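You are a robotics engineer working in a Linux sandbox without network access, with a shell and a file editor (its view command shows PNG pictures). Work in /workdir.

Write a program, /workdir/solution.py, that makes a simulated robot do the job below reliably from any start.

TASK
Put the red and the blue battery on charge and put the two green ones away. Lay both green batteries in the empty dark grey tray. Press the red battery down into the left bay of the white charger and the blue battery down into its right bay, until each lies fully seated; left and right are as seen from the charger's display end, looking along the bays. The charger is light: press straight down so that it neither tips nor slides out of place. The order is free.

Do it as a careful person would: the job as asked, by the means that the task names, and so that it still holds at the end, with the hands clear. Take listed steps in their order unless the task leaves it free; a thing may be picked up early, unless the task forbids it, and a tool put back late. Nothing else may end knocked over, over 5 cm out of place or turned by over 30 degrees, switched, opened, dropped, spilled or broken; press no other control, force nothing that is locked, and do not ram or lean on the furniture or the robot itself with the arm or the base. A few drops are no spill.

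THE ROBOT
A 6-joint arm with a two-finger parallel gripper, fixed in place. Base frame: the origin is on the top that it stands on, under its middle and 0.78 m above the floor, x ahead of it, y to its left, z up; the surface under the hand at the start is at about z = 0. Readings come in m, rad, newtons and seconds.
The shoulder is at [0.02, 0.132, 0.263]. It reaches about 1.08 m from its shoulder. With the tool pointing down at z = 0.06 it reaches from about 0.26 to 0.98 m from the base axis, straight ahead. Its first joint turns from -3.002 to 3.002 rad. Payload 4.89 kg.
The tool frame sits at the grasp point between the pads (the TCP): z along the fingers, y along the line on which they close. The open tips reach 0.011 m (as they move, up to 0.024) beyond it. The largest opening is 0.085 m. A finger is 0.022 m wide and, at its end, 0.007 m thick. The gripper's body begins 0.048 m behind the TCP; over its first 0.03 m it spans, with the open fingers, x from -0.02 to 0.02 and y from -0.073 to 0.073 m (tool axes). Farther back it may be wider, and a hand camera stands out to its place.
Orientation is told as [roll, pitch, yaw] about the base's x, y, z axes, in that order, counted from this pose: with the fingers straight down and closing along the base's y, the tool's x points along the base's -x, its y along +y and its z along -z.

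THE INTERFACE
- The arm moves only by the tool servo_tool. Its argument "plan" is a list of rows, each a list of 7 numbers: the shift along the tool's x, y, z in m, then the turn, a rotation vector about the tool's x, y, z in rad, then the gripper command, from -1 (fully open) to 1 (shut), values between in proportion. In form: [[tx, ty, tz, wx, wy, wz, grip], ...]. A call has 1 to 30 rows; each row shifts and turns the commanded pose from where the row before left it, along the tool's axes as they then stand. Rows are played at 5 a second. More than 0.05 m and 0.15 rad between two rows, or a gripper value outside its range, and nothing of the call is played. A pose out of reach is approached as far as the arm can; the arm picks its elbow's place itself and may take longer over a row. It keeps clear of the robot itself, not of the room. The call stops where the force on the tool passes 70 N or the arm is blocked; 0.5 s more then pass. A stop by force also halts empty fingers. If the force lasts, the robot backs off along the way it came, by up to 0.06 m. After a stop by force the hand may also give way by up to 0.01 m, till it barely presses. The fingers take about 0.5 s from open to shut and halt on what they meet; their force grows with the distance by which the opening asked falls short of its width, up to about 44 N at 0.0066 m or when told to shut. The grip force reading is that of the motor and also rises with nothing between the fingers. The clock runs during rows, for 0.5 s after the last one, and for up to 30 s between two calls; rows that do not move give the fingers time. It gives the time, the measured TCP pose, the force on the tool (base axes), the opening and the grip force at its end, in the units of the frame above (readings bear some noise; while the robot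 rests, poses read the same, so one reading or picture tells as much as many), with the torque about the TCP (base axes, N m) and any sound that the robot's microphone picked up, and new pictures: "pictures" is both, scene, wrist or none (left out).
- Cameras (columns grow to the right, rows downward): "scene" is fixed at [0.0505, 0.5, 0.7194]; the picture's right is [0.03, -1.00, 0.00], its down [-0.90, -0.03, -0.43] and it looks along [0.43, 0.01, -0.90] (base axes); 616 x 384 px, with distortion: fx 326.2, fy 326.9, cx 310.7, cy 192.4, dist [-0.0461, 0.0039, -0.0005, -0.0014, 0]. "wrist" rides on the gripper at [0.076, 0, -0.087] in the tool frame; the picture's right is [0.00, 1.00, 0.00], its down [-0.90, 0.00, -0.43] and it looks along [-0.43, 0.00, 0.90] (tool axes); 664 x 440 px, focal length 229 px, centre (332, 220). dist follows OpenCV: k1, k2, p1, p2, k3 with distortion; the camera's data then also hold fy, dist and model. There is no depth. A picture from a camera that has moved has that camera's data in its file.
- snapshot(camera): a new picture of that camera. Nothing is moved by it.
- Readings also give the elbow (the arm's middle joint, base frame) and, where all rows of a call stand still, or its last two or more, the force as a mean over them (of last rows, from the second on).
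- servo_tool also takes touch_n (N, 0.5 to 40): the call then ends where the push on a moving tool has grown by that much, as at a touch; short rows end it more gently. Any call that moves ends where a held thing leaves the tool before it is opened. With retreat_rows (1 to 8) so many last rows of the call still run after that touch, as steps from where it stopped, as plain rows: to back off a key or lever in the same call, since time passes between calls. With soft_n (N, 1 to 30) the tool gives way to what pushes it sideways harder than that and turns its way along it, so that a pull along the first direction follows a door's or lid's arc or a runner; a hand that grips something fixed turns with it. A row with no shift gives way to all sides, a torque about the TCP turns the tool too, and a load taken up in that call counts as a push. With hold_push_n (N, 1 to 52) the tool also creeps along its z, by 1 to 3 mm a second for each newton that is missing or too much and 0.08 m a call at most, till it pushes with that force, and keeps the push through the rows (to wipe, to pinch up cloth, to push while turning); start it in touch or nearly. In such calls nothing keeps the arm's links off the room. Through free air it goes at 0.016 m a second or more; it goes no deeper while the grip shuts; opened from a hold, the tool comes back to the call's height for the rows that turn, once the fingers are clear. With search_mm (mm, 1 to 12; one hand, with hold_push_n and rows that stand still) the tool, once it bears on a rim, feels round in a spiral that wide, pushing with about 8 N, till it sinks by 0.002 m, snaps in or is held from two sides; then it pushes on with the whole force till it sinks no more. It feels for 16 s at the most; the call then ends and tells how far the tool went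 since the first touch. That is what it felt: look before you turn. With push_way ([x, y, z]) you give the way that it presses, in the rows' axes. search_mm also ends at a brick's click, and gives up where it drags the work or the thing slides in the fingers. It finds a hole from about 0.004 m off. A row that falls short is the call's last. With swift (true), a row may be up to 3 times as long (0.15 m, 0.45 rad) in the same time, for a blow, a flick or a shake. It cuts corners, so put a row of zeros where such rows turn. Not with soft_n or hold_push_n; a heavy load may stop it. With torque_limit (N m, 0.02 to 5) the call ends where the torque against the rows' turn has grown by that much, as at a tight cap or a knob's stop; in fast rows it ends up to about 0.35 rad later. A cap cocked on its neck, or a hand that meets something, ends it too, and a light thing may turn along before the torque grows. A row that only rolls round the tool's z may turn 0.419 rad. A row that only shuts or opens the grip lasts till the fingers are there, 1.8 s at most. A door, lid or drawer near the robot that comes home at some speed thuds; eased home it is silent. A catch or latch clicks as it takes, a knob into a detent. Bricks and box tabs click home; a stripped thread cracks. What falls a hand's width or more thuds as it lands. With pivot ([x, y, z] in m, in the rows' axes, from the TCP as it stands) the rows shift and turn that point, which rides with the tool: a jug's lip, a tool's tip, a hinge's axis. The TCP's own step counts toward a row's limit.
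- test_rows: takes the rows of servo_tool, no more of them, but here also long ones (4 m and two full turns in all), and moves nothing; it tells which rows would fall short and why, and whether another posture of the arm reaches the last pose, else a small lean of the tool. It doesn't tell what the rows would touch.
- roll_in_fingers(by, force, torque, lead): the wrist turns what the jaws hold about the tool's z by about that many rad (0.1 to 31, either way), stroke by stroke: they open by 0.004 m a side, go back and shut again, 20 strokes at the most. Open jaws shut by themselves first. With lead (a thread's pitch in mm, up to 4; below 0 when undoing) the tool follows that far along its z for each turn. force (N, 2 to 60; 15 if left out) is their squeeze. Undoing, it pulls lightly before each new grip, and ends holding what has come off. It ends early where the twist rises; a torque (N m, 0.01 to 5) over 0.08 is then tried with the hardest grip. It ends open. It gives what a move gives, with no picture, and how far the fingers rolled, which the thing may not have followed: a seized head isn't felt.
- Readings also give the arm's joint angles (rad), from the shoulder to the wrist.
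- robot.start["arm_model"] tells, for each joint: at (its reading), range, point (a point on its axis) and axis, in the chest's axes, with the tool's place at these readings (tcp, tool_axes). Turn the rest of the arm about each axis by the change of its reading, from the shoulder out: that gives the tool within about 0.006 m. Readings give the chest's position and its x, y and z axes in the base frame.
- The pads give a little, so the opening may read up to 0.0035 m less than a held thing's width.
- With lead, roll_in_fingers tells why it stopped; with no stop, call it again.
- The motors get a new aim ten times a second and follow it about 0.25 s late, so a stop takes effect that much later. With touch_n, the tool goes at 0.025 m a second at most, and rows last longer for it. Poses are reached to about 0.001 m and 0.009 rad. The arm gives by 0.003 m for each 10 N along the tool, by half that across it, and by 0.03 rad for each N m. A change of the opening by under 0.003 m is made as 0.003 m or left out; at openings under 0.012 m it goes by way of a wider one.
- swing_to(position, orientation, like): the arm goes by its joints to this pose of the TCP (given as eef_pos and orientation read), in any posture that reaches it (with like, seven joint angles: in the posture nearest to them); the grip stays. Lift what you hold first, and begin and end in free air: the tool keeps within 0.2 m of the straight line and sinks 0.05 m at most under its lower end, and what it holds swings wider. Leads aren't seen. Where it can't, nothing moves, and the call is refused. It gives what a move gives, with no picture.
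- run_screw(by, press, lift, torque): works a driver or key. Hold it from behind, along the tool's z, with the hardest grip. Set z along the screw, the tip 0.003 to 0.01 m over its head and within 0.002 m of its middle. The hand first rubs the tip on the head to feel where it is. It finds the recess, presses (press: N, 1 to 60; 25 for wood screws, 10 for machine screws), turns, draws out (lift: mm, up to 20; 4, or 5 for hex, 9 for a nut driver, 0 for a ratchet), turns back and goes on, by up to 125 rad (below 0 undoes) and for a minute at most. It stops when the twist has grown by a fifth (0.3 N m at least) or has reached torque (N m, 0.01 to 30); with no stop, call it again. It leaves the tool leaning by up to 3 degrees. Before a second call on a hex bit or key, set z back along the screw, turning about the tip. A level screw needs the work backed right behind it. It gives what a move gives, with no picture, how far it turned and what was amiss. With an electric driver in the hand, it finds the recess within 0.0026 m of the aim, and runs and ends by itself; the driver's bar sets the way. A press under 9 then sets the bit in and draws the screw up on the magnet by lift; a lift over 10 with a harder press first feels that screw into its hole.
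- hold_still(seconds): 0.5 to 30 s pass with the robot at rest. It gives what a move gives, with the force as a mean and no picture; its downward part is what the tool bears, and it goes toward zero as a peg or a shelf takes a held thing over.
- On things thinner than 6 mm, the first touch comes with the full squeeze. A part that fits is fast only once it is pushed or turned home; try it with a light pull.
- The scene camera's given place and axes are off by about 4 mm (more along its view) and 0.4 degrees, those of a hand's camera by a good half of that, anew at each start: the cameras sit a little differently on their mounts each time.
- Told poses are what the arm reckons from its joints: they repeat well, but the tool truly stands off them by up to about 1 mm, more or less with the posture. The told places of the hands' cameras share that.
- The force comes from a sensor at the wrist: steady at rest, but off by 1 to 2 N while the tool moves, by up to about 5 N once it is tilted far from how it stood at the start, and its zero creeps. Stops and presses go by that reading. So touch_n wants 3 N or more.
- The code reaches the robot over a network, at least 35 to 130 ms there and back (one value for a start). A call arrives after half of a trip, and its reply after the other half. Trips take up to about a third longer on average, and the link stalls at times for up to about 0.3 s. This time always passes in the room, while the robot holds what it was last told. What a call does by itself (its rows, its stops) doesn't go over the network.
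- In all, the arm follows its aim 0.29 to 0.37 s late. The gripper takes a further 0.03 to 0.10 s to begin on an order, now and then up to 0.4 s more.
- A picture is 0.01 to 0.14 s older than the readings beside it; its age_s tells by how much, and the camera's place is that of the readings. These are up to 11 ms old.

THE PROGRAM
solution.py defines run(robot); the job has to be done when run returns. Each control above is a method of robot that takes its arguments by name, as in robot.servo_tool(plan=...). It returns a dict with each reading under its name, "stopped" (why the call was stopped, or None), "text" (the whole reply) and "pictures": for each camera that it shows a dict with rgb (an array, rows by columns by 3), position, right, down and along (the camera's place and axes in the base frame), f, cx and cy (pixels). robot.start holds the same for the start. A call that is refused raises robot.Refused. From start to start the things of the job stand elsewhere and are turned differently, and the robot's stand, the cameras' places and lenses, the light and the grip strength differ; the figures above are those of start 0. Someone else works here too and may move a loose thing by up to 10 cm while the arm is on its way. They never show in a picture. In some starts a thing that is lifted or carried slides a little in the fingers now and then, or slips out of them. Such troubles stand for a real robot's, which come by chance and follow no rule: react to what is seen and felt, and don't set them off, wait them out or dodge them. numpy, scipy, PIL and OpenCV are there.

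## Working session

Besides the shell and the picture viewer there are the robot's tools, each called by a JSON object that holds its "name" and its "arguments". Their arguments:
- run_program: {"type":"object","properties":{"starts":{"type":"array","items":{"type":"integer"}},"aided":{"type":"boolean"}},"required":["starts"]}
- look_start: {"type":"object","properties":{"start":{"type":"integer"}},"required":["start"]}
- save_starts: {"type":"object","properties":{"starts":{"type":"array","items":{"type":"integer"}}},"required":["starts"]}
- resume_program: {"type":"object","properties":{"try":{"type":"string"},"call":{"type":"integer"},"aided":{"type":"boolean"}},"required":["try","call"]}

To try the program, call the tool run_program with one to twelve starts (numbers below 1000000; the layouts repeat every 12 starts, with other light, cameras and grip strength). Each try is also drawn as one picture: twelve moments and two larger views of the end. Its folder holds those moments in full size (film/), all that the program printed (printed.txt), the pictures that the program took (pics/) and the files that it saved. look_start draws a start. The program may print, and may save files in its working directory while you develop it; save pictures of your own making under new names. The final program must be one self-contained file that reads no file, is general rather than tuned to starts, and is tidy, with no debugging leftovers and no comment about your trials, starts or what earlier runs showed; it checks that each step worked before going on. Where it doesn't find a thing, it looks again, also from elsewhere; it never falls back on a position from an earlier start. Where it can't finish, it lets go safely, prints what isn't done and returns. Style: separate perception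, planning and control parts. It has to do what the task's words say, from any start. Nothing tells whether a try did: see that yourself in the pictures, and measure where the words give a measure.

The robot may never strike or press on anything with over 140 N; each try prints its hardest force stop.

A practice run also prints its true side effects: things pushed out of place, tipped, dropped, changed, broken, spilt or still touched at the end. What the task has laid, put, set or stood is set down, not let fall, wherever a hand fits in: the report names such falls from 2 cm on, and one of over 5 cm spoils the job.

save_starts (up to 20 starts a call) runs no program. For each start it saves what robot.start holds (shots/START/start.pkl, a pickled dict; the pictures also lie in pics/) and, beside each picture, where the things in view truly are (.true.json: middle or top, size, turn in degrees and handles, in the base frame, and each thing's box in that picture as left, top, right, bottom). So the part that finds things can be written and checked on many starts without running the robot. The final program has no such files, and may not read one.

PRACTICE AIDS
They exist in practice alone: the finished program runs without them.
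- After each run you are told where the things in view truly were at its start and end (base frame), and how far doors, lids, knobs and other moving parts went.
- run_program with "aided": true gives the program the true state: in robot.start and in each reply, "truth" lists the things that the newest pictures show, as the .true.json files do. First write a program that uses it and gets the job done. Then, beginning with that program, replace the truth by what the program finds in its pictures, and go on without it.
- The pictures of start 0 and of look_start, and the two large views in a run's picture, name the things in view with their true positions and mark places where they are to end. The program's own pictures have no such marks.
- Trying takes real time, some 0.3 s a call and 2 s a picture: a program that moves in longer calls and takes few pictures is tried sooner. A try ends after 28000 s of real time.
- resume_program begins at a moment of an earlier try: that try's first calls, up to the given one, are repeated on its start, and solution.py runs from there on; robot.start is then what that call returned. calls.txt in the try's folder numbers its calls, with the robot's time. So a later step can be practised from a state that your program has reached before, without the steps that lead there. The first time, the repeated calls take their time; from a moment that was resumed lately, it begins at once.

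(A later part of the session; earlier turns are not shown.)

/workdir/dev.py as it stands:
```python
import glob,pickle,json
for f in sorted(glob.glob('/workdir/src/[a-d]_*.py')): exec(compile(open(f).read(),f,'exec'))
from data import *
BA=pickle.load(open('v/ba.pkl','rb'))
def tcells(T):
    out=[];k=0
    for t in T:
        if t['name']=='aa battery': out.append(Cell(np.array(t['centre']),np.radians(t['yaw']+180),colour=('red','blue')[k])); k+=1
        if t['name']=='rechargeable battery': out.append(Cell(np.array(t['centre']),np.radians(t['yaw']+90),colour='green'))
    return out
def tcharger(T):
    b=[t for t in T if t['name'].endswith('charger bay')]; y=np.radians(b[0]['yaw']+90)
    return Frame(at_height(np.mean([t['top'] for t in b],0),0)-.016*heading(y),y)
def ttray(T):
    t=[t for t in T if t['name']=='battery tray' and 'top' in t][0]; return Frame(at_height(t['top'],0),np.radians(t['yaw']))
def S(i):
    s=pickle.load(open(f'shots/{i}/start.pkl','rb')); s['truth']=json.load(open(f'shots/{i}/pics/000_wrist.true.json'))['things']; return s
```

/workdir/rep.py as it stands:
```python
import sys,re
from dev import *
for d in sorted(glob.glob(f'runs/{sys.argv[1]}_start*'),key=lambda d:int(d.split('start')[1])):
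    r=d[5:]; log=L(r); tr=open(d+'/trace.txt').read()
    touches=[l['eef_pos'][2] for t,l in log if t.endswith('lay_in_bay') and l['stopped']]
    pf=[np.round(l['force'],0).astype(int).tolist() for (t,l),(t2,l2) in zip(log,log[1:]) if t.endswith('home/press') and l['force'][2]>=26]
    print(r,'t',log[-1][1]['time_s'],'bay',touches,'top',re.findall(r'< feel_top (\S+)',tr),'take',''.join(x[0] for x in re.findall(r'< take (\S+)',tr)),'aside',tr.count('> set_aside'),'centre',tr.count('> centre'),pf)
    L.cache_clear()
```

```bash
cd /workdir && python3 rep.py 014; wc -l src/*.py; cat build.sh; cat wrap.py
```

```text
014_start1 t 316.8 bay [0.0521, 0.0518] top ['-0.0009', '-0.0005', '-0.0008', '-0.0013'] take TTTT aside 0 centre 0 [[-3, -1, 28], [-4, -1, 28]]
014_start3 t 400.2 bay [0.0532, 0.0531, 0.0547, 0.0534, 0.0531, 0.0531, 0.053] top ['0.0005', '0.0006', '-0.0001', '-0.0000'] take TTTT aside 0 centre 0 [[-1, 0, 28], [-2, -1, 27]]
014_start4 t 329.9 bay [0.0524, 0.0522] top ['-0.0005', '-0.0006', '-0.0009', '-0.0011'] take TTTT aside 0 centre 0 [[-1, -1, 27], [-3, -1, 27]]
014_start6 t 319.4 bay [0.0524, 0.0523] top ['-0.0004', '-0.0006', '-0.0008', '-0.0007'] take TTTT aside 0 centre 0 [[-2, 1, 26], [-3, 0, 27]]
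  103 src/a_head.py
  390 src/b_perception.py
  124 src/c_planning.py
  125 src/d_control.py
  382 src/e_job.py
 1124 total
cd /workdir
cat src/[a-e]_*.py > solution.py
[ "$1" = dev ] && cat wrap.py $2 >> solution.py
python3 -m py_compile solution.py; wc -l solution.py


_plain_run = run
def run(robot):
    import pickle, time
    log=[('start',robot.start)]; stack=[]; out=open('trace.txt','w')
    np.set_printoptions(precision=4,suppress=True,linewidth=200)
    def short(x):
        if isinstance(x,(View,)): return 'view'
        if isinstance(x,Frame): return '%s(%s %.0f L%.2f)'%(getattr(x,'colour','F'),x.origin,np.degrees(wrap(x.yaw)),x.likeness)
        if isinstance(x,(tuple,list)): return '('+', '.join(map(short,x))+')'
        if isinstance(x,float): return '%.4f'%x
        return getattr(x,'__name__',None) or str(x)
    def traced(name,f):
        def g(self,*a,**k):
            print(' '*len(stack)+'>',name,short(a),file=out); stack.append(name)
            try: r=f(self,*a,**k)
            except Exception as e:
                print(' '*len(stack)+'!',name,repr(e),file=out); raise
            finally: stack.pop()
            if r is not None: print(' '*len(stack)+'<',name,short(r),file=out)
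            return r
        return g
    for C in (Job,Scout):
      for n,f in list(vars(C).items()):
        if callable(f) and n[0]!='_' and not n.startswith(('look','first','attempt','run','settle')) and n!='locate': setattr(C,n,traced(n,f))
    Arm.press=traced('press',Arm.press)
    fm=fit_mount
    def fm2(v):
        m=fm(v); print('MOUNT',m,file=out); robot.start['mount']=m; return m
    globals()['fit_mount']=fm2
    class R:
        start=robot.start; Refused=robot.Refused
        def __getattr__(s,n): return getattr(robot,n)
        def servo_tool(s,**k):
            l=robot.servo_tool(**k); log.append(('/'.join(stack),l))
            print(' '*len(stack)+'#%d t%.0f'%(len(log)-1,l['time_s']),l['eef_pos'],l['orientation'],'F',l['force'],'op',l['opening'],'PIC' if k.get('pictures') else '',(l['stopped'] or '')[:50],file=out)
            return l
    try: _plain_run(R())
    finally:
        out.close(); pickle.dump(log,open('log.pkl','wb'))
```

```bash
cd /workdir && cat src/a_head.py src/b_perception.py
```

```text
"""Put the red and the blue battery on charge and lay the two green ones in the tray.

Parts: geometry, perception (pictures to places), planning (places to poses),
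control (poses to rows) and the job that ties them together. Units: m, rad, N.
"""
from dataclasses import dataclass, replace
from itertools import combinations, product

import cv2
import numpy as np
from scipy.ndimage import gaussian_filter1d
from scipy.optimize import least_squares
from scipy.spatial.transform import Rotation

# --------------------------------------------------------------------------------------
# Geometry
# --------------------------------------------------------------------------------------

UP = np.array([0.0, 0.0, 1.0])

# An AA cell; its coloured sleeve is given along the axis, from minus to plus.
CELL_LENGTH = 0.0505
CELL_RADIUS = 0.00725
SLEEVE = {"red": (-0.0241, 0.0140), "blue": (-0.0241, 0.0140), "green": (-0.0252, 0.0136)}
TINT = {"red": (1, -1.1, 0), "blue": (-0.9, 0, 1), "green": (-0.95, 1, 0)}

# The charger, in its own frame: x from the display along the bays, y to the left.
CHARGER_SIZE = (0.108, 0.082)
BAY_FLOOR = 0.020
BAY_RIM = 0.028
BAY = {"red": (0.016, 0.018), "blue": (0.016, -0.018)}
DASHES = np.array([[-0.0273, y, 0.0215] for y in (-0.0204, -0.01155, 0.01215, 0.0210)])

# The tray, in its own frame: x along its long side.
TRAY_SIZE = (0.100, 0.075)
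TRAY_INSIDE = (0.090, 0.066)
TRAY_FLOOR = 0.003
TRAY_RIM = 0.014

# The gripper.
MAX_OPENING = 0.085
FINGER_WIDTH = 0.022
FINGER_THICKNESS = 0.008


def heading(yaw):
    return np.array([np.cos(yaw), np.sin(yaw), 0.0])


def bearing(vector):
    return float(np.arctan2(vector[1], vector[0]))


def wrap(angle, period=2 * np.pi):
    return (angle + period / 2) % period - period / 2


def at_height(point, z):
    return np.array([point[0], point[1], z], float)


def apart(a, b):
    """Distance between two points as seen from above."""
    return float(np.hypot(a[0] - b[0], a[1] - b[1]))


def lattice(xs, ys, z=0.0):
    """Points of a level grid, indexed [y, x]."""
    x, y = np.meshgrid(xs, ys)
    return np.stack([x, y, np.full(x.shape, z)], axis=-1)


@dataclass(eq=False)
class Frame:
    """A thing's place, its turn about the vertical and how sure its sighting is (0 to 1)."""
    origin: np.ndarray
    yaw: float
    likeness: float = 0.0

    @property
    def axes(self):
        return np.array([heading(self.yaw), heading(self.yaw + np.pi / 2), UP])

    def world(self, points):
        return np.asarray(points, float) @ self.axes + self.origin

    def local(self, points):
        return (np.asarray(points, float) - self.origin) @ self.axes.T

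    def covers(self, points, size, margin=0.0):
        return np.all(np.abs(self.local(points)[..., :2]) <= np.array(size) / 2 + margin, axis=-1)


@dataclass(eq=False)
class Cell(Frame):
    """A battery: the origin is its middle and x points to its plus end."""
    colour: str = ""

    @property
    def on_bench(self):
        return self.origin[2] < CELL_RADIUS + 0.001


# --------------------------------------------------------------------------------------
# Perception
# --------------------------------------------------------------------------------------

class View:
    """A picture with its camera; mount is the camera's true shift and turn off its told place."""

    def __init__(self, picture, mount=(0.0,) * 6, opening=None):
        self.picture = picture
        self.rgb = np.asarray(picture["rgb"])
        self.opening = opening
        axes = np.array([picture["right"], picture["down"], picture["along"]], float).T
        self.position = np.asarray(picture["position"], float) + axes @ mount[:3]
        self.axes = axes @ Rotation.from_rotvec(mount[3:]).as_matrix()
        self.focal = np.array([picture["f"], picture.get("fy", picture["f"])], float)
        self.middle = np.array([picture["cx"], picture["cy"]], float)
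        self.dist = np.asarray(picture.get("dist", np.zeros(5)), float)

    def project(self, points):
        q = (np.asarray(points, float) - self.position) @ self.axes
        x, y = np.moveaxis(q[..., :2] / np.maximum(q[..., 2:], 1e-3), -1, 0)
        k1, k2, p1, p2, k3 = self.dist
        r2 = x * x + y * y
        radial = 1 + r2 * (k1 + r2 * (k2 + r2 * k3))
        bent = [x * radial + 2 * p1 * x * y + p2 * (r2 + 2 * x * x),
                y * radial + 2 * p2 * x * y + p1 * (r2 + 2 * y * y)]
        return np.clip(np.stack(bent, axis=-1) * self.focal + self.middle, -1e4, 1e4)

    def on_plane(self, pixels, z):
        """Where the rays of these pixels meet the level plane at height z."""
        flat = (np.asarray(pixels, float).reshape(-1, 1, 2) - self.middle) / self.focal
        flat = cv2.undistortPoints(flat, np.eye(3), self.dist).reshape(-1, 2)
        rays = np.column_stack([flat, np.ones(len(flat))]) @ self.axes.T
        return self.position + rays * (z - self.position[2]) / np.minimum(rays[:, 2:], -1e-3)

    def sees(self, points):
        """Whether the points lie in the picture and are not behind the robot's own hand."""
        pixels = self.project(points)
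        inside = np.all((pixels >= 0) & (pixels <= np.array(self.rgb.shape[1::-1]) - 1), axis=-1)
        if self.opening is None:
            return inside
        x, y = np.moveaxis((pixels - self.middle) / self.focal, -1, 0)
        between_fingers = (np.abs(x) < 3.6 * self.opening) & (y < 0.6)
        above_fingers = y < 0.05 + self.opening + 0.55 * np.maximum(np.abs(x) - 4.6 * self.opening - 0.1, 0)
        return inside & (above_fingers | between_fingers)

    def colours(self, points):
        """The picture's colours at a grid of points."""
        pixels = self.project(points).astype(np.float32)
        return cv2.remap(self.rgb, pixels, None, cv2.INTER_LINEAR).astype(np.float32)


def looks(rgb, kind):
    """Mask of the colours of that kind; ratios keep it steady in shade."""
    r, g, b = np.moveaxis(rgb.astype(np.float32) + 3, -1, 0)
    if kind == "red":
        return r > 2.1 * np.maximum(g, b) + 7
    if kind == "blue":
        return (b > 1.12 * r + 5) & (b > 0.95 * g)
    if kind == "green":
        return (g > 1.25 * r) & (g > 1.15 * b) & (g > 32)
    if kind == "wood":
        return (r > 1.15 * g) & (r < 1.8 * g) & (g > 1.22 * b) & (r > 36)
    if kind == "pale":
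        return (b > 0.6 * r) & (b < 1.25 * r) & (g < 1.15 * r) & (g > 50)
    if kind == "lit":
        return (g > 100) & (g > r + 30) & (g > b + 25)
    raise ValueError(kind)


def blobs(mask, min_area):
    """The pixels (column, row) of each connected patch of a mask."""
    count, labels, stats, _ = cv2.connectedComponentsWithStats(mask.astype(np.uint8))
    for k in range(1, count):
        x, y, w, h, area = stats[k]
        if area >= min_area:
            yield np.argwhere(labels[y:y + h, x:x + w] == k)[:, ::-1] + [x, y]


def dash_pixels(view, charger):
    """Exact pixels of the display's four lit dashes, from a rough place of the charger."""
    found = []
    for pair in (DASHES[:2], DASHES[2:]):
        middle = pair.mean(axis=0)
        for half_x, half_y, exact in ((0.009, 0.014, False), (0.005, 0.011, False), (0.004, 0.0105, True)):
            patch = middle + lattice(np.linspace(-half_x, half_x, 41), np.linspace(-half_y, half_y, 106))
            r, g, b = np.moveaxis(view.colours(charger.world(patch)), -1, 0)
            weight = np.maximum(g - 50 if exact else g - np.maximum(r, b) - 30, 0)
            if weight.mean() < 0.3:
                return None
            middle = np.average(patch.reshape(-1, 3), axis=0, weights=weight.ravel())
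        for half in (patch[..., 1] < middle[1], patch[..., 1] >= middle[1]):
            found.append(np.average(patch[half], axis=0, weights=weight[half] + 1e-9))
    return view.project(charger.world(found))


def charger_likeness(view, charger):
    """Share of the charger's white body and black display that shows where it should."""
    along, across = np.linspace(-0.045, 0.045, 10), np.linspace(-0.025, 0.025, 10)
    body = np.concatenate([lattice(along, [-0.036, 0.036], BAY_FLOOR),
                           lattice([-0.050, -0.017], across, BAY_FLOOR).transpose(1, 0, 2)])
    white = view.colours(charger.world(body))
    display = view.colours(charger.world(lattice([-0.0345], across, BAY_FLOOR)))
    return looks(white, "pale").mean() * (display[..., 0] < 0.6 * np.median(white[..., 0])).mean()


def find_charger(view):
    """The charger's frame, from the lit dashes in a black display on a white body, or None."""
    darkest_near = cv2.erode(view.rgb.max(axis=2), np.ones((5, 5), np.uint8))
    spots = [view.on_plane(blob.mean(axis=0), DASHES[0, 2])[0]
             for blob in blobs(looks(view.rgb, "lit"), 1)
             if darkest_near[blob[:, 1], blob[:, 0]].min() < 50]
    guesses = []
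    for a, b in combinations(spots, 2):
        if 0.020 < apart(a, b) < 0.046:
            for yaw in (bearing(b - a) + np.pi / 2, bearing(b - a) - np.pi / 2):
                guesses.append(Frame(at_height((a + b) / 2, 0) - DASHES[0, 0] * heading(yaw), yaw))
    guess = max(guesses, key=lambda frame: charger_likeness(view, frame), default=None)
    if guess is None or charger_likeness(view, guess) < 0.55:
        return None
    pixels = dash_pixels(view, guess)
    if pixels is None:
        return None
    dashes = view.on_plane(pixels, DASHES[0, 2])
    yaw = bearing(dashes[2:].mean(axis=0) - dashes[:2].mean(axis=0)) - np.pi / 2
    origin = Frame(dashes.mean(axis=0), yaw).world(-DASHES.mean(axis=0))
    return Frame(origin, yaw, charger_likeness(view, guess))


def fit_mount(views):
    """The hand camera's true mount, from views of the charger; None if the views disagree."""
    chargers = [find_charger(view) for view in views]
    seen = [dash_pixels(view, charger) if charger else None for view, charger in zip(views, chargers)]
    if any(pixels is None for pixels in seen):
        return None

    def misses(x):
        charger = Frame(chargers[0].origin + [x[6], x[7], 0], chargers[0].yaw + x[8])
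        return np.ravel([View(view.picture, x[:6]).project(charger.world(DASHES)) - pixels
                         for view, pixels in zip(views, seen)])

    usual = np.array([0.002, 0.002, 0.004, 0.005, 0.005, 0.005])
    fit = least_squares(lambda x: np.r_[misses(x) / 0.15, x[:6] / usual], np.zeros(9), x_scale=1e-3)
    return fit.x[:6] if np.abs(misses(fit.x)).max() < 1.0 and np.all(np.abs(fit.x[:6]) < 5 * usual) else None


def best_dark_box(view, middle, reach, step, yaws):
    """The best tray-sized dark box with a lighter border within reach of a point."""
    half = int(0.075 / step)
    span = np.arange(-reach - half * step, reach + half * step, step)
    points = lattice(middle[0] + span, middle[1] + span, TRAY_RIM)
    rgb, seen = view.colours(points), view.sees(points)
    wood = looks(rgb, "wood") & seen
    best = Frame(at_height(middle, 0), 0.0)
    if not wood.any():
        return best
    dark = ~wood & (rgb.max(axis=2) < 0.65 * np.median(rgb[wood][:, 0])) | looks(rgb, "green")
    light = np.select([~seen, wood, ~dark], [0.5, 1.0, 0.4]).astype(np.float32)
    dark = np.where(seen, dark, 0.4).astype(np.float32)
    kernel = lattice(*[np.arange(-half, half + 1) * step] * 2)
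    for yaw in yaws:
        box = Frame(np.zeros(3), yaw)
        inner = box.covers(kernel, TRAY_SIZE)
        border = box.covers(kernel, TRAY_SIZE, 5 * step) & ~box.covers(kernel, TRAY_SIZE, 2 * step - 0.002)
        filled = cv2.filter2D(dark, -1, inner / inner.sum())
        framed = cv2.filter2D(light, -1, border / border.sum())
        score = (filled ** 2 * framed)[half:-half, half:-half]
        row, column = np.unravel_index(score.argmax(), score.shape)
        if score.max() > best.likeness:
            best = Frame(at_height(points[row + half, column + half], 0), yaw, likeness=score.max())
    return best


def find_tray(view, near):
    """The tray's frame if it shows around a point, or None."""
    rough = best_dark_box(view, near, 0.25, 0.003, np.radians(np.arange(0, 180, 7.5)))
    if rough.likeness < 0.55:
        return None
    fine = best_dark_box(view, rough.origin, 0.012, 0.001, rough.yaw + np.radians(np.arange(-8, 9)))
    return Frame(fine.origin, fine.yaw, likeness=rough.likeness)


def tray_still_there(view, tray):
    """Whether no bare wood shows in the part of the tray's place that is in view."""
    points = tray.world(lattice(np.linspace(-0.046, 0.046, 47), np.linspace(-0.034, 0.034, 35), TRAY_RIM))
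    seen = view.sees(points)
    return seen.any() and looks(view.colours(points), "wood")[seen].mean() < 0.15


def greens_in_tray(view, tray):
    """How many green sleeves the tray holds, by their area as seen from above."""
    step = 0.0005
    xs, ys = (np.arange(-side / 2, side / 2, step) for side in TRAY_INSIDE)
    green = looks(view.colours(tray.world(lattice(xs, ys, TRAY_FLOOR + CELL_RADIUS))), "green")
    green = cv2.morphologyEx(green.astype(np.uint8), cv2.MORPH_CLOSE, np.ones((11, 11), np.uint8))
    return int(green.sum() * step ** 2 / (np.ptp(SLEEVE["green"]) * 2 * CELL_RADIUS) + 0.35)


def lies_in(cell, tray):
    ends = cell.world([[-CELL_LENGTH / 2, 0, 0], [CELL_LENGTH / 2, 0, 0]])
    return tray.covers(ends, TRAY_INSIDE, 0.003).all()


def sleeve_line(view, cell):
    """Correct a cell's line from the sides of its sleeve: (cell, the sleeve's width), or None."""
    low, high = SLEEVE[cell.colour]
    offsets = np.linspace(-0.014, 0.014, 113)
    across = np.cross(heading(cell.yaw), cell.origin - view.position)
    across /= np.linalg.norm(across)
    middles, widths = [], []
    for stations in (low + np.linspace(0.003, 0.012, 10), high - np.linspace(0.003, 0.012, 10)):
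        line = cell.origin + stations[:, None] * heading(cell.yaw)
        share = looks(view.colours(line[:, None] + offsets[:, None] * across), cell.colour).mean(axis=0)
        inside = offsets[share > 0.25]
        if len(inside) == 0:
            return None
        runs = np.split(inside, np.flatnonzero(np.diff(inside) > 0.004) + 1)
        left, right = min(runs, key=lambda run: abs(run.mean()))[[0, -1]]
        # Where a twin lies right beside the cell, only the outer side tells.
        if right - left > 0.019 and right == offsets[-1]:
            right = left + 2 * CELL_RADIUS
        elif right - left > 0.019 and left == offsets[0]:
            left = right - 2 * CELL_RADIUS
        middle = line.mean(axis=0) + (left + right) / 2 * across
        middles.append(view.on_plane(view.project(middle), cell.origin[2])[0])
        widths.append(right - left)
    yaw = bearing(middles[1] - middles[0])
    origin = np.mean(middles, axis=0) - (low + high) / 2 * heading(yaw)
    return Cell(origin, yaw, colour=cell.colour), float(np.mean(widths))


def skin_colours(view, cell, stations):
    """Colours on the side of a cell that faces the camera, indexed [around, along]."""
    toward = cell.local(view.position)
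    angles = np.arctan2(toward[1], toward[2]) + np.linspace(-0.7, 0.7, 15)
    ring = CELL_RADIUS * np.column_stack([0 * angles, np.sin(angles), np.cos(angles)])
    return view.colours(cell.world(ring[:, None] + np.outer(stations, [1, 0, 0])))


def sleeve_ends(view, cell, gap=0.012):
    """Where the sleeve begins and ends along the cell's axis, across print or shade up to gap."""
    step = 0.0001
    stations = np.arange(-0.055, 0.045, step)
    rgb = skin_colours(view, cell, stations)
    inside = np.flatnonzero(looks(rgb, cell.colour).mean(axis=0) > 0.35)
    if len(inside) == 0:
        return None
    inside = max(np.split(inside, np.flatnonzero(np.diff(inside) > gap / step) + 1), key=len)
    slope = gaussian_filter1d(np.median(rgb @ TINT[cell.colour], axis=0), 0.0004 / step, order=1)
    ends = []
    for index, sign in ((inside[0], 1), (inside[-1], -1)):
        near = np.abs(stations - stations[index]) < 0.0015
        ends.append(stations[near][np.argmax(sign * slope[near])])
    return np.array(ends)


def fit_sleeve(view, guess):
    """Fit a cell at the guess's height to the picture: (cell, sleeve length, width), or None."""
    cell = guess
    for _ in range(3):
        line = sleeve_line(view, cell)
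        ends = sleeve_ends(view, line[0]) if line else None
        if ends is None:
            return None
        cell, width = line
        cell.origin = cell.world([ends.mean() - np.mean(SLEEVE[cell.colour]), 0, 0])
    return cell, ends[1] - ends[0], width


def sleeve_patches(view, colour):
    """Rough cells on the bench, one for each patch of that colour with about a sleeve's size."""
    size = int(np.clip(0.0035 * view.focal[0] / view.position[2], 2, 7)) | 1
    mask = cv2.morphologyEx(looks(view.rgb, colour).astype(np.uint8), cv2.MORPH_CLOSE,
                            np.ones((size, size), np.uint8))
    for blob in blobs(mask, 8):
        millimetres = 1000 * view.on_plane(blob, CELL_RADIUS)[:, :2].astype(np.float32)
        middle, sides, degrees = cv2.minAreaRect(millimetres)
        if 24 < max(sides) < 70 and 5 < min(sides) < 38:
            patch = Frame(at_height(np.array(middle) / 1000, CELL_RADIUS),
                          np.radians(degrees + (90 if sides[1] > sides[0] else 0)))
            spare = min(sides) / 2000 - CELL_RADIUS
            for aside in (-spare, spare) if min(sides) > 25 else (0,):
                yield Cell(patch.world([-np.mean(SLEEVE[colour]), aside, 0]), patch.yaw, colour=colour)


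def judge_cell(view, cell, length, width):
    """Turn a fitted cell so that x points to its pale cap, and rate how like a cell it is."""
    middle = np.mean(SLEEVE[cell.colour])
    beyond = length / 2 + np.linspace(0.002, 0.008, 7)
    caps = [skin_colours(view, cell, middle + way * beyond) for way in (1, -1)]
    plus = int(np.argmax([np.mean(rgb[..., 2] / (rgb[..., 0] + 25)) for rgb in caps]))
    sleeve = middle + np.linspace(-length / 2, length / 2, 30)
    filled = looks(skin_colours(view, cell, sleeve), cell.colour).mean()
    sides = [view.colours(cell.world(lattice(sleeve, way * np.linspace(0.012, 0.017, 4)))) for way in (1, -1)]
    alone = max(np.mean([looks(rgb, "wood").mean() for rgb in sides]),
                min(looks(rgb, "pale").mean() for rgb in sides))
    whole = view.sees(cell.world(lattice(middle + np.array([-1, 0, 1]) * beyond[-1], [-0.005, 0.005]))).all()
    shape = (np.interp(length, [0.028, 0.035, 0.048, 0.054], [0, 1, 1, 0])
             * np.interp(width, [0.005, 0.009, 0.018, 0.021], [0, 1, 1, 0])
             * np.interp(filled, [0.45, 0.68], [0, 1]))
    likeness = whole * shape * (looks(caps[plus], "pale").mean() + alone) / 2
    return Cell(cell.world([2 * middle * plus, 0, 0]), cell.yaw + np.pi * plus, likeness, cell.colour)


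def find_cells(view, colour):
    """The cells of that colour in a picture, placed as if they lay on the bench."""
    fits = [fit_sleeve(view, guess) for guess in sleeve_patches(view, colour)]
    cells = [judge_cell(view, *fit) for fit in fits if fit]
    return [cell for cell in cells if cell.likeness > 0.38]


def with_height(view, cell):
    """A cell seen from straight above, at the height that its apparent size tells."""
    ends = sleeve_ends(view, cell)
    if ends is None:
        return cell
    nearer = 1 - np.ptp(SLEEVE[cell.colour]) / np.ptp(ends)
    rise = nearer * (view.position - cell.origin - CELL_RADIUS * UP)
    return replace(cell, origin=cell.origin + rise) if rise[2] > 0.006 else cell


def held_cell(view, expected):
    """Where a cell is between the fingers, plus end away from the camera; None if it is askew.

    A slide along the cell moves both ends of its sleeve alike. If they differ it has sunk
    or tipped, and the end under the camera is then the truer one.
    """
    ends = sleeve_ends(view, expected, gap=0.03)
    if ends is None:
        return None
    near, far = ends - SLEEVE[expected.colour]
    if abs(near - far) > 0.0025 or abs(near) > 0.006:
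        return None
    slide = (near + far) / 2 if abs(near - far) < 0.0008 else near
    return replace(expected, origin=expected.world([slide, 0, 0]))


def cell_at_bay(view, charger, bay):
    """The red or blue cell that lies in or along a bay, or None."""
    for colour in BAY:
        seat = Cell(charger.world([*BAY[bay], BAY_FLOOR + CELL_RADIUS]), charger.yaw, colour=colour)
        fit = fit_sleeve(view, seat)
        if fit and fit[1] > 0.028:
            along, aside, _ = np.abs(seat.local(fit[0].origin))
            if along < 0.013 and aside < 0.005 and abs(wrap(fit[0].yaw - seat.yaw)) < 0.25:
                return fit[0]
    return None


class Room:
    """How far each point around a place is from the nearest obstacle (below 0 inside one)."""

    def __init__(self, frame, reach, step, is_free):
        self.frame, self.reach, self.step = frame, reach, step
        span = np.arange(-reach, reach + step / 2, step)
        self.points = frame.world(lattice(span, span))
        free = cv2.medianBlur(is_free(self.points).astype(np.uint8), 5)
        self.distance = step * np.clip(cv2.distanceTransform(free, cv2.DIST_L2, 5)
                                       - cv2.distanceTransform(1 - free, cv2.DIST_L2, 5), -999, 999)

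    def least(self, outlines):
        """The least room along each outline, given in the frame's own x and y."""
        index = np.rint((outlines[..., :2] + self.reach) / self.step).astype(int)
        index = np.clip(index, 0, len(self.distance) - 1)
        return self.distance[index[..., 1], index[..., 0]].min(axis=-1)


def room_around_cell(view, cell):
    def is_free(points):
        own = cell.covers(points, (CELL_LENGTH + 0.003, 2 * CELL_RADIUS), 0.002)
        return looks(view.colours(points), "wood") | own
    return Room(Frame(at_height(cell.origin, 0), cell.yaw), 0.05, 0.0005, is_free)


def room_in_tray(view, tray):
    def is_free(points):
        rgb = view.colours(points)
        green = looks(rgb, "green")
        by_green = cv2.dilate(green.astype(np.uint8), np.ones((25, 25), np.uint8)) > 0
        cap = by_green & (rgb[..., 1] > 0.75 * np.median(rgb[green][:, 1])) if green.any() else green
        return tray.covers(points, TRAY_INSIDE) & ~green & ~cap
    return Room(Frame(at_height(tray.origin, TRAY_FLOOR + CELL_RADIUS), tray.yaw), 0.07, 0.001, is_free)


def room_on_bench(view, near, reach, step):
    def is_free(points):
        return looks(view.colours(points), "wood") & view.sees(points)
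    return Room(Frame(at_height(near, 0), 0.0), reach, step, is_free)
```

```bash
cd /workdir && cat src/c_planning.py src/d_control.py
```

```text
# --------------------------------------------------------------------------------------
# Planning
# --------------------------------------------------------------------------------------

REACH = (0.32, 0.95)
CAMERA_BEHIND = 0.076

# Heights of the TCP.
SURVEY_Z = 0.19
CLEAR_Z = 0.15
LOOK_Z = 0.09
OVER_CHARGER_Z = 0.068
OVER_BENCH_Z = 0.056


@dataclass(eq=False)
class Grasp:
    """Where the TCP goes in the cell's frame, and whether the pads take its ends or its sides."""
    offset: np.ndarray
    by_ends: bool
    opening: float
    merit: float

    @property
    def width(self):
        return CELL_LENGTH if self.by_ends else 2 * CELL_RADIUS


def tips_below_tcp(opening):
    """The fingers swing on an arc, so their tips sink as they shut."""
    return 0.0243 - 2.4 * (opening - 0.011) ** 2


def within_reach(point):
    radius = apart(point, (0, 0))
    return at_height(point * np.clip(radius, *REACH) / radius, point[2])


def camera_over(point, yaw, z):
    """The place of the TCP that puts the hand's camera straight above a point."""
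    return within_reach(at_height(point + CAMERA_BEHIND * heading(yaw), z))


def calibration_poses(point, yaw):
    """Positions and yaws that show a point from opposite sides, both steeply and aslant."""
    return [(at_height(point + ahead * heading(yaw + turn), z), yaw + turn) for turn, ahead, z in
            ((1.6, 0.043, 0.07), (1.6, -0.02, 0.07), (0, 0.03, 0.09), (-1.6, -0.02, 0.07), (-1.6, 0.043, 0.07))]


def gatherings(things):
    """The middles of the groups that sightings form, the weightiest group first."""
    while things:
        groups = [[other for other in things if apart(other.origin, thing.origin) < 0.25] for thing in things]
        group = max(groups, key=lambda members: sum(member.likeness ** 3 for member in members))
        yield np.mean([member.origin for member in group], axis=0)
        things = [thing for thing in things if thing not in group]


def plan_grasps(room):
    """The ways to take a cell, the one that leaves the fingers most room first."""
    finger = lattice(np.linspace(-0.5, 0.5, 12) * FINGER_WIDTH, [0, FINGER_THICKNESS]).reshape(-1, 3)
    kinds = [(False, shift) for shift in (0, -0.01, 0.01, -0.02, 0.02)]
    kinds += [(True, shift) for shift in (0, -0.006, 0.006)]
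    grasps = []
    for by_ends, shift in kinds:
        half = CELL_LENGTH / 2 if by_ends else CELL_RADIUS
        order = [1, 0, 2] if by_ends else [0, 1, 2]
        options = []
        for left, right in product((0.007, 0.004, 0.002), repeat=2):
            fingers = np.concatenate([finger + [shift, half + left, 0],
                                      finger * [1, -1, 1] + [shift, -half - right, 0]])
            merit = min(room.least(fingers[:, order]), left, right, 0.004) + 0.02 * (left + right)
            merit -= 0.1 * abs(shift) + 0.003 * by_ends
            offset = np.array([shift, (left - right) / 2, 0])[order]
            options.append(Grasp(offset, by_ends, 2 * half + left + right, merit))
        grasps.append(max(options, key=lambda grasp: grasp.merit))
    return sorted(grasps, key=lambda grasp: -grasp.merit)


def grasps_by_feel():
    """The ways to try on a cell that lies on another thing, where pictures don't tell the room."""
    return [Grasp(np.array([x, y, 0.0]), by_ends, 0.072 if by_ends else 0.026, 0.0)
            for by_ends, x, y in ((False, 0, 0), (True, -0.004, 0), (False, -0.016, 0), (False, 0.012, 0))]


def grasp_yaws(cell, grasp):
    """The hand's yaws for a grasp; a cell for the charger is taken with its plus end ahead."""
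    if grasp.by_ends:
        return [cell.yaw + np.pi / 2, cell.yaw - np.pi / 2]
    return [cell.yaw] if cell.colour in BAY else [cell.yaw, cell.yaw + np.pi]


def grasp_height(cell, grasp):
    """The TCP's height over the cell's axis; a cell for the charger must stand out under the tips."""
    return tips_below_tcp(grasp.width) - (0.0045 if cell.on_bench and cell.colour in BAY else 0.0055)


def plan_tray_place(room):
    """The place in the tray that leaves a cell and the fingers room, off to one side."""
    body = lattice(np.linspace(-0.5, 0.5, 18) * CELL_LENGTH, [-CELL_RADIUS, 0, CELL_RADIUS])
    fingers = lattice(np.linspace(-0.5, 0.5, 8) * FINGER_WIDTH,
                      np.array([-1, 1]) * (CELL_RADIUS + FINGER_THICKNESS + 0.0025))
    outline = np.concatenate([body.reshape(-1, 3), fingers.reshape(-1, 3)])
    spots = lattice(np.linspace(-0.028, 0.028, 57), np.linspace(-0.016, 0.016, 17)).reshape(-1, 3)
    options = []
    for yaw in np.radians(np.arange(0, 180, 10)):
        merit = np.minimum(room.least(spots[:, None] + Frame(np.zeros(3), yaw).world(outline)), 0.0045)
        merit += 0.02 * (np.abs(spots[:, 0]) - np.abs(spots[:, 1])) + 0.0005 * np.sin(yaw)
        options.append((merit.max(), Frame(room.frame.world(spots[merit.argmax()]), room.frame.yaw + yaw)))
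    return max(options, key=lambda option: option[0])[1]


def plan_free_spot(room):
    """A spot with room for a cell and the fingers, as near to the room's middle as may be."""
    merit = np.minimum(room.distance, 0.045) - 0.1 * np.linalg.norm(room.points - room.frame.origin, axis=-1)
    return room.points[np.unravel_index(merit.argmax(), merit.shape)]


def carry_height(start, goal, charger):
    """The lowest height that takes a cell over everything on a straight way."""
    passes_charger = charger.covers(np.linspace(start, goal, 30), CHARGER_SIZE, 0.035).any()
    return OVER_CHARGER_Z if passes_charger else OVER_BENCH_Z


# --------------------------------------------------------------------------------------
# Control
# --------------------------------------------------------------------------------------

class Mishap(Exception):
    """A step did not come off; the job looks again and goes on from what it sees."""


class Arm:
    """Moves the upright hand, always reckoning from its measured pose."""

    ROW_TIME = 0.2
    ROW_TURN = 0.14
    MAX_ROWS = 30
    TOUCH = 4.0
    WRIST_PLAY = 0.012  # smaller errors of angle are left alone, or the wrist hunts
    GIVE = 0.00045  # metres of command for each newton

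    def __init__(self, robot):
        self.robot = robot
        self.reply = robot.start
        self.grip = -1.0
        self.holding = False
        model = robot.start["arm_model"]
        self.base_axis = np.array(model["point"][0])
        self.arm_offset = np.dot(np.array(model["tcp"]) - self.base_axis, model["axis"][1])
        self.wrist_limit = model["range"][-1][1] - 0.04

    @property
    def position(self):
        return np.array(self.reply["eef_pos"], float)

    @property
    def yaw(self):
        return self.reply["orientation"][2]

    @property
    def opening(self):
        return self.reply["opening"]

    def turn_range(self, position):
        """The least and the greatest change of yaw that the wrist allows at a position."""
        def base_angle(point):
            return bearing(point - self.base_axis) - np.arcsin(self.arm_offset / apart(point, self.base_axis))
        wrist = self.reply["joint angles"][-1] + wrap(base_angle(position) - base_angle(self.position))
        return wrist - self.wrist_limit, wrist + self.wrist_limit

    def turn_to(self, position, yaws):
        """The shortest allowed turn that comes nearest to one of these yaws."""
        wanted = np.array([wrap(yaw - self.yaw) + laps * 2 * np.pi for yaw in yaws for laps in (-1, 0, 1)])
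        allowed = np.clip(wanted, *self.turn_range(position))
        return allowed[np.argmin(np.abs(wanted) + 1000 * np.abs(wanted - allowed))]

    def play(self, steps, **options):
        """Play rows at the present grip; returns whether a touch ended them."""
        rows = [[*map(float, step), self.grip] for step in steps]
        for first in range(0, len(rows), self.MAX_ROWS):
            try:
                self.reply = self.robot.servo_tool(plan=rows[first:first + self.MAX_ROWS], **options)
            except self.robot.Refused as refusal:
                raise Mishap(f"a move was refused ({refusal})") from refusal
            stopped = self.reply["stopped"]
            if self.holding and (self.opening < 0.007 or "left the tool" in (stopped or "")):
                self.holding = False
                raise Mishap("the battery slipped out of the fingers")
            if stopped and "as much as was asked" in stopped:
                return True
            if stopped:
                raise Mishap(f"the arm was {stopped}")
        return False

    def move(self, position, yaws=None, speed=0.2, feel=False):
        """Go straight to a position and to one of the yaws; returns whether it felt a touch."""
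        way = position - self.position
        roll, pitch, yaw = self.reply["orientation"]
        turn = np.array([-roll, -pitch, self.turn_to(position, yaws or [yaw])])
        turn[np.abs(turn) < self.WRIST_PLAY] = 0
        count = 1 + int(max(np.linalg.norm(way) / (speed * self.ROW_TIME), np.linalg.norm(turn) / self.ROW_TURN))
        angles = np.linspace([-turn[0], -turn[1], yaw], [0, 0, yaw + turn[2]], count + 1)
        tool = Rotation.from_euler("xyz", angles) * Rotation.from_euler("y", np.pi)
        steps = np.hstack([tool[:-1].inv().apply(way / count), (tool[:-1].inv() * tool[1:]).as_rotvec()])
        return self.play(steps, **({"touch_n": self.TOUCH} if feel else {}))

    def lower_to(self, z, speed):
        return self.move(at_height(self.position, z), speed=speed, feel=True)

    def rise_to(self, z, speed=0.1):
        if self.position[2] < z - 0.002:
            self.move(at_height(self.position, z), speed=speed)

    def open_to(self, opening):
        self.holding = False
        self.grip = float(np.clip(1 - 2 * opening / MAX_OPENING, -1, 1))
        self.play(np.zeros((2, 6)))

    def shut_on(self, width):
        self.open_to(0.0)
        if not width - 0.004 < self.opening < width + 0.003:
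            raise Mishap("the fingers did not shut on the battery")
        self.holding = True

    def press(self, force):
        """Push straight down from a touch and ease off again; returns the height it pushed to."""
        start = self.position
        pushed = np.zeros(3)
        for _ in range(14):
            felt = np.array(self.reply["force"])
            if felt[2] >= force:
                break
            straighten = 0.6 * (start - self.position + self.GIVE * felt / 2)
            step = at_height(straighten, -min(0.003, self.GIVE * (force + 2 - felt[2])))
            self.move(self.position + step, speed=0.01)
            pushed += step
        reached, height = self.reply["force"][2], self.position[2]
        self.move(self.position - pushed, speed=0.012)
        if reached < force:
            raise Mishap("the press met no firm seat")
        return height

    def picture(self):
        """The hand camera's picture, taken at rest."""
        self.play(np.zeros((1, 6)), pictures="wrist")
        return self.reply["pictures"]["wrist"]
```

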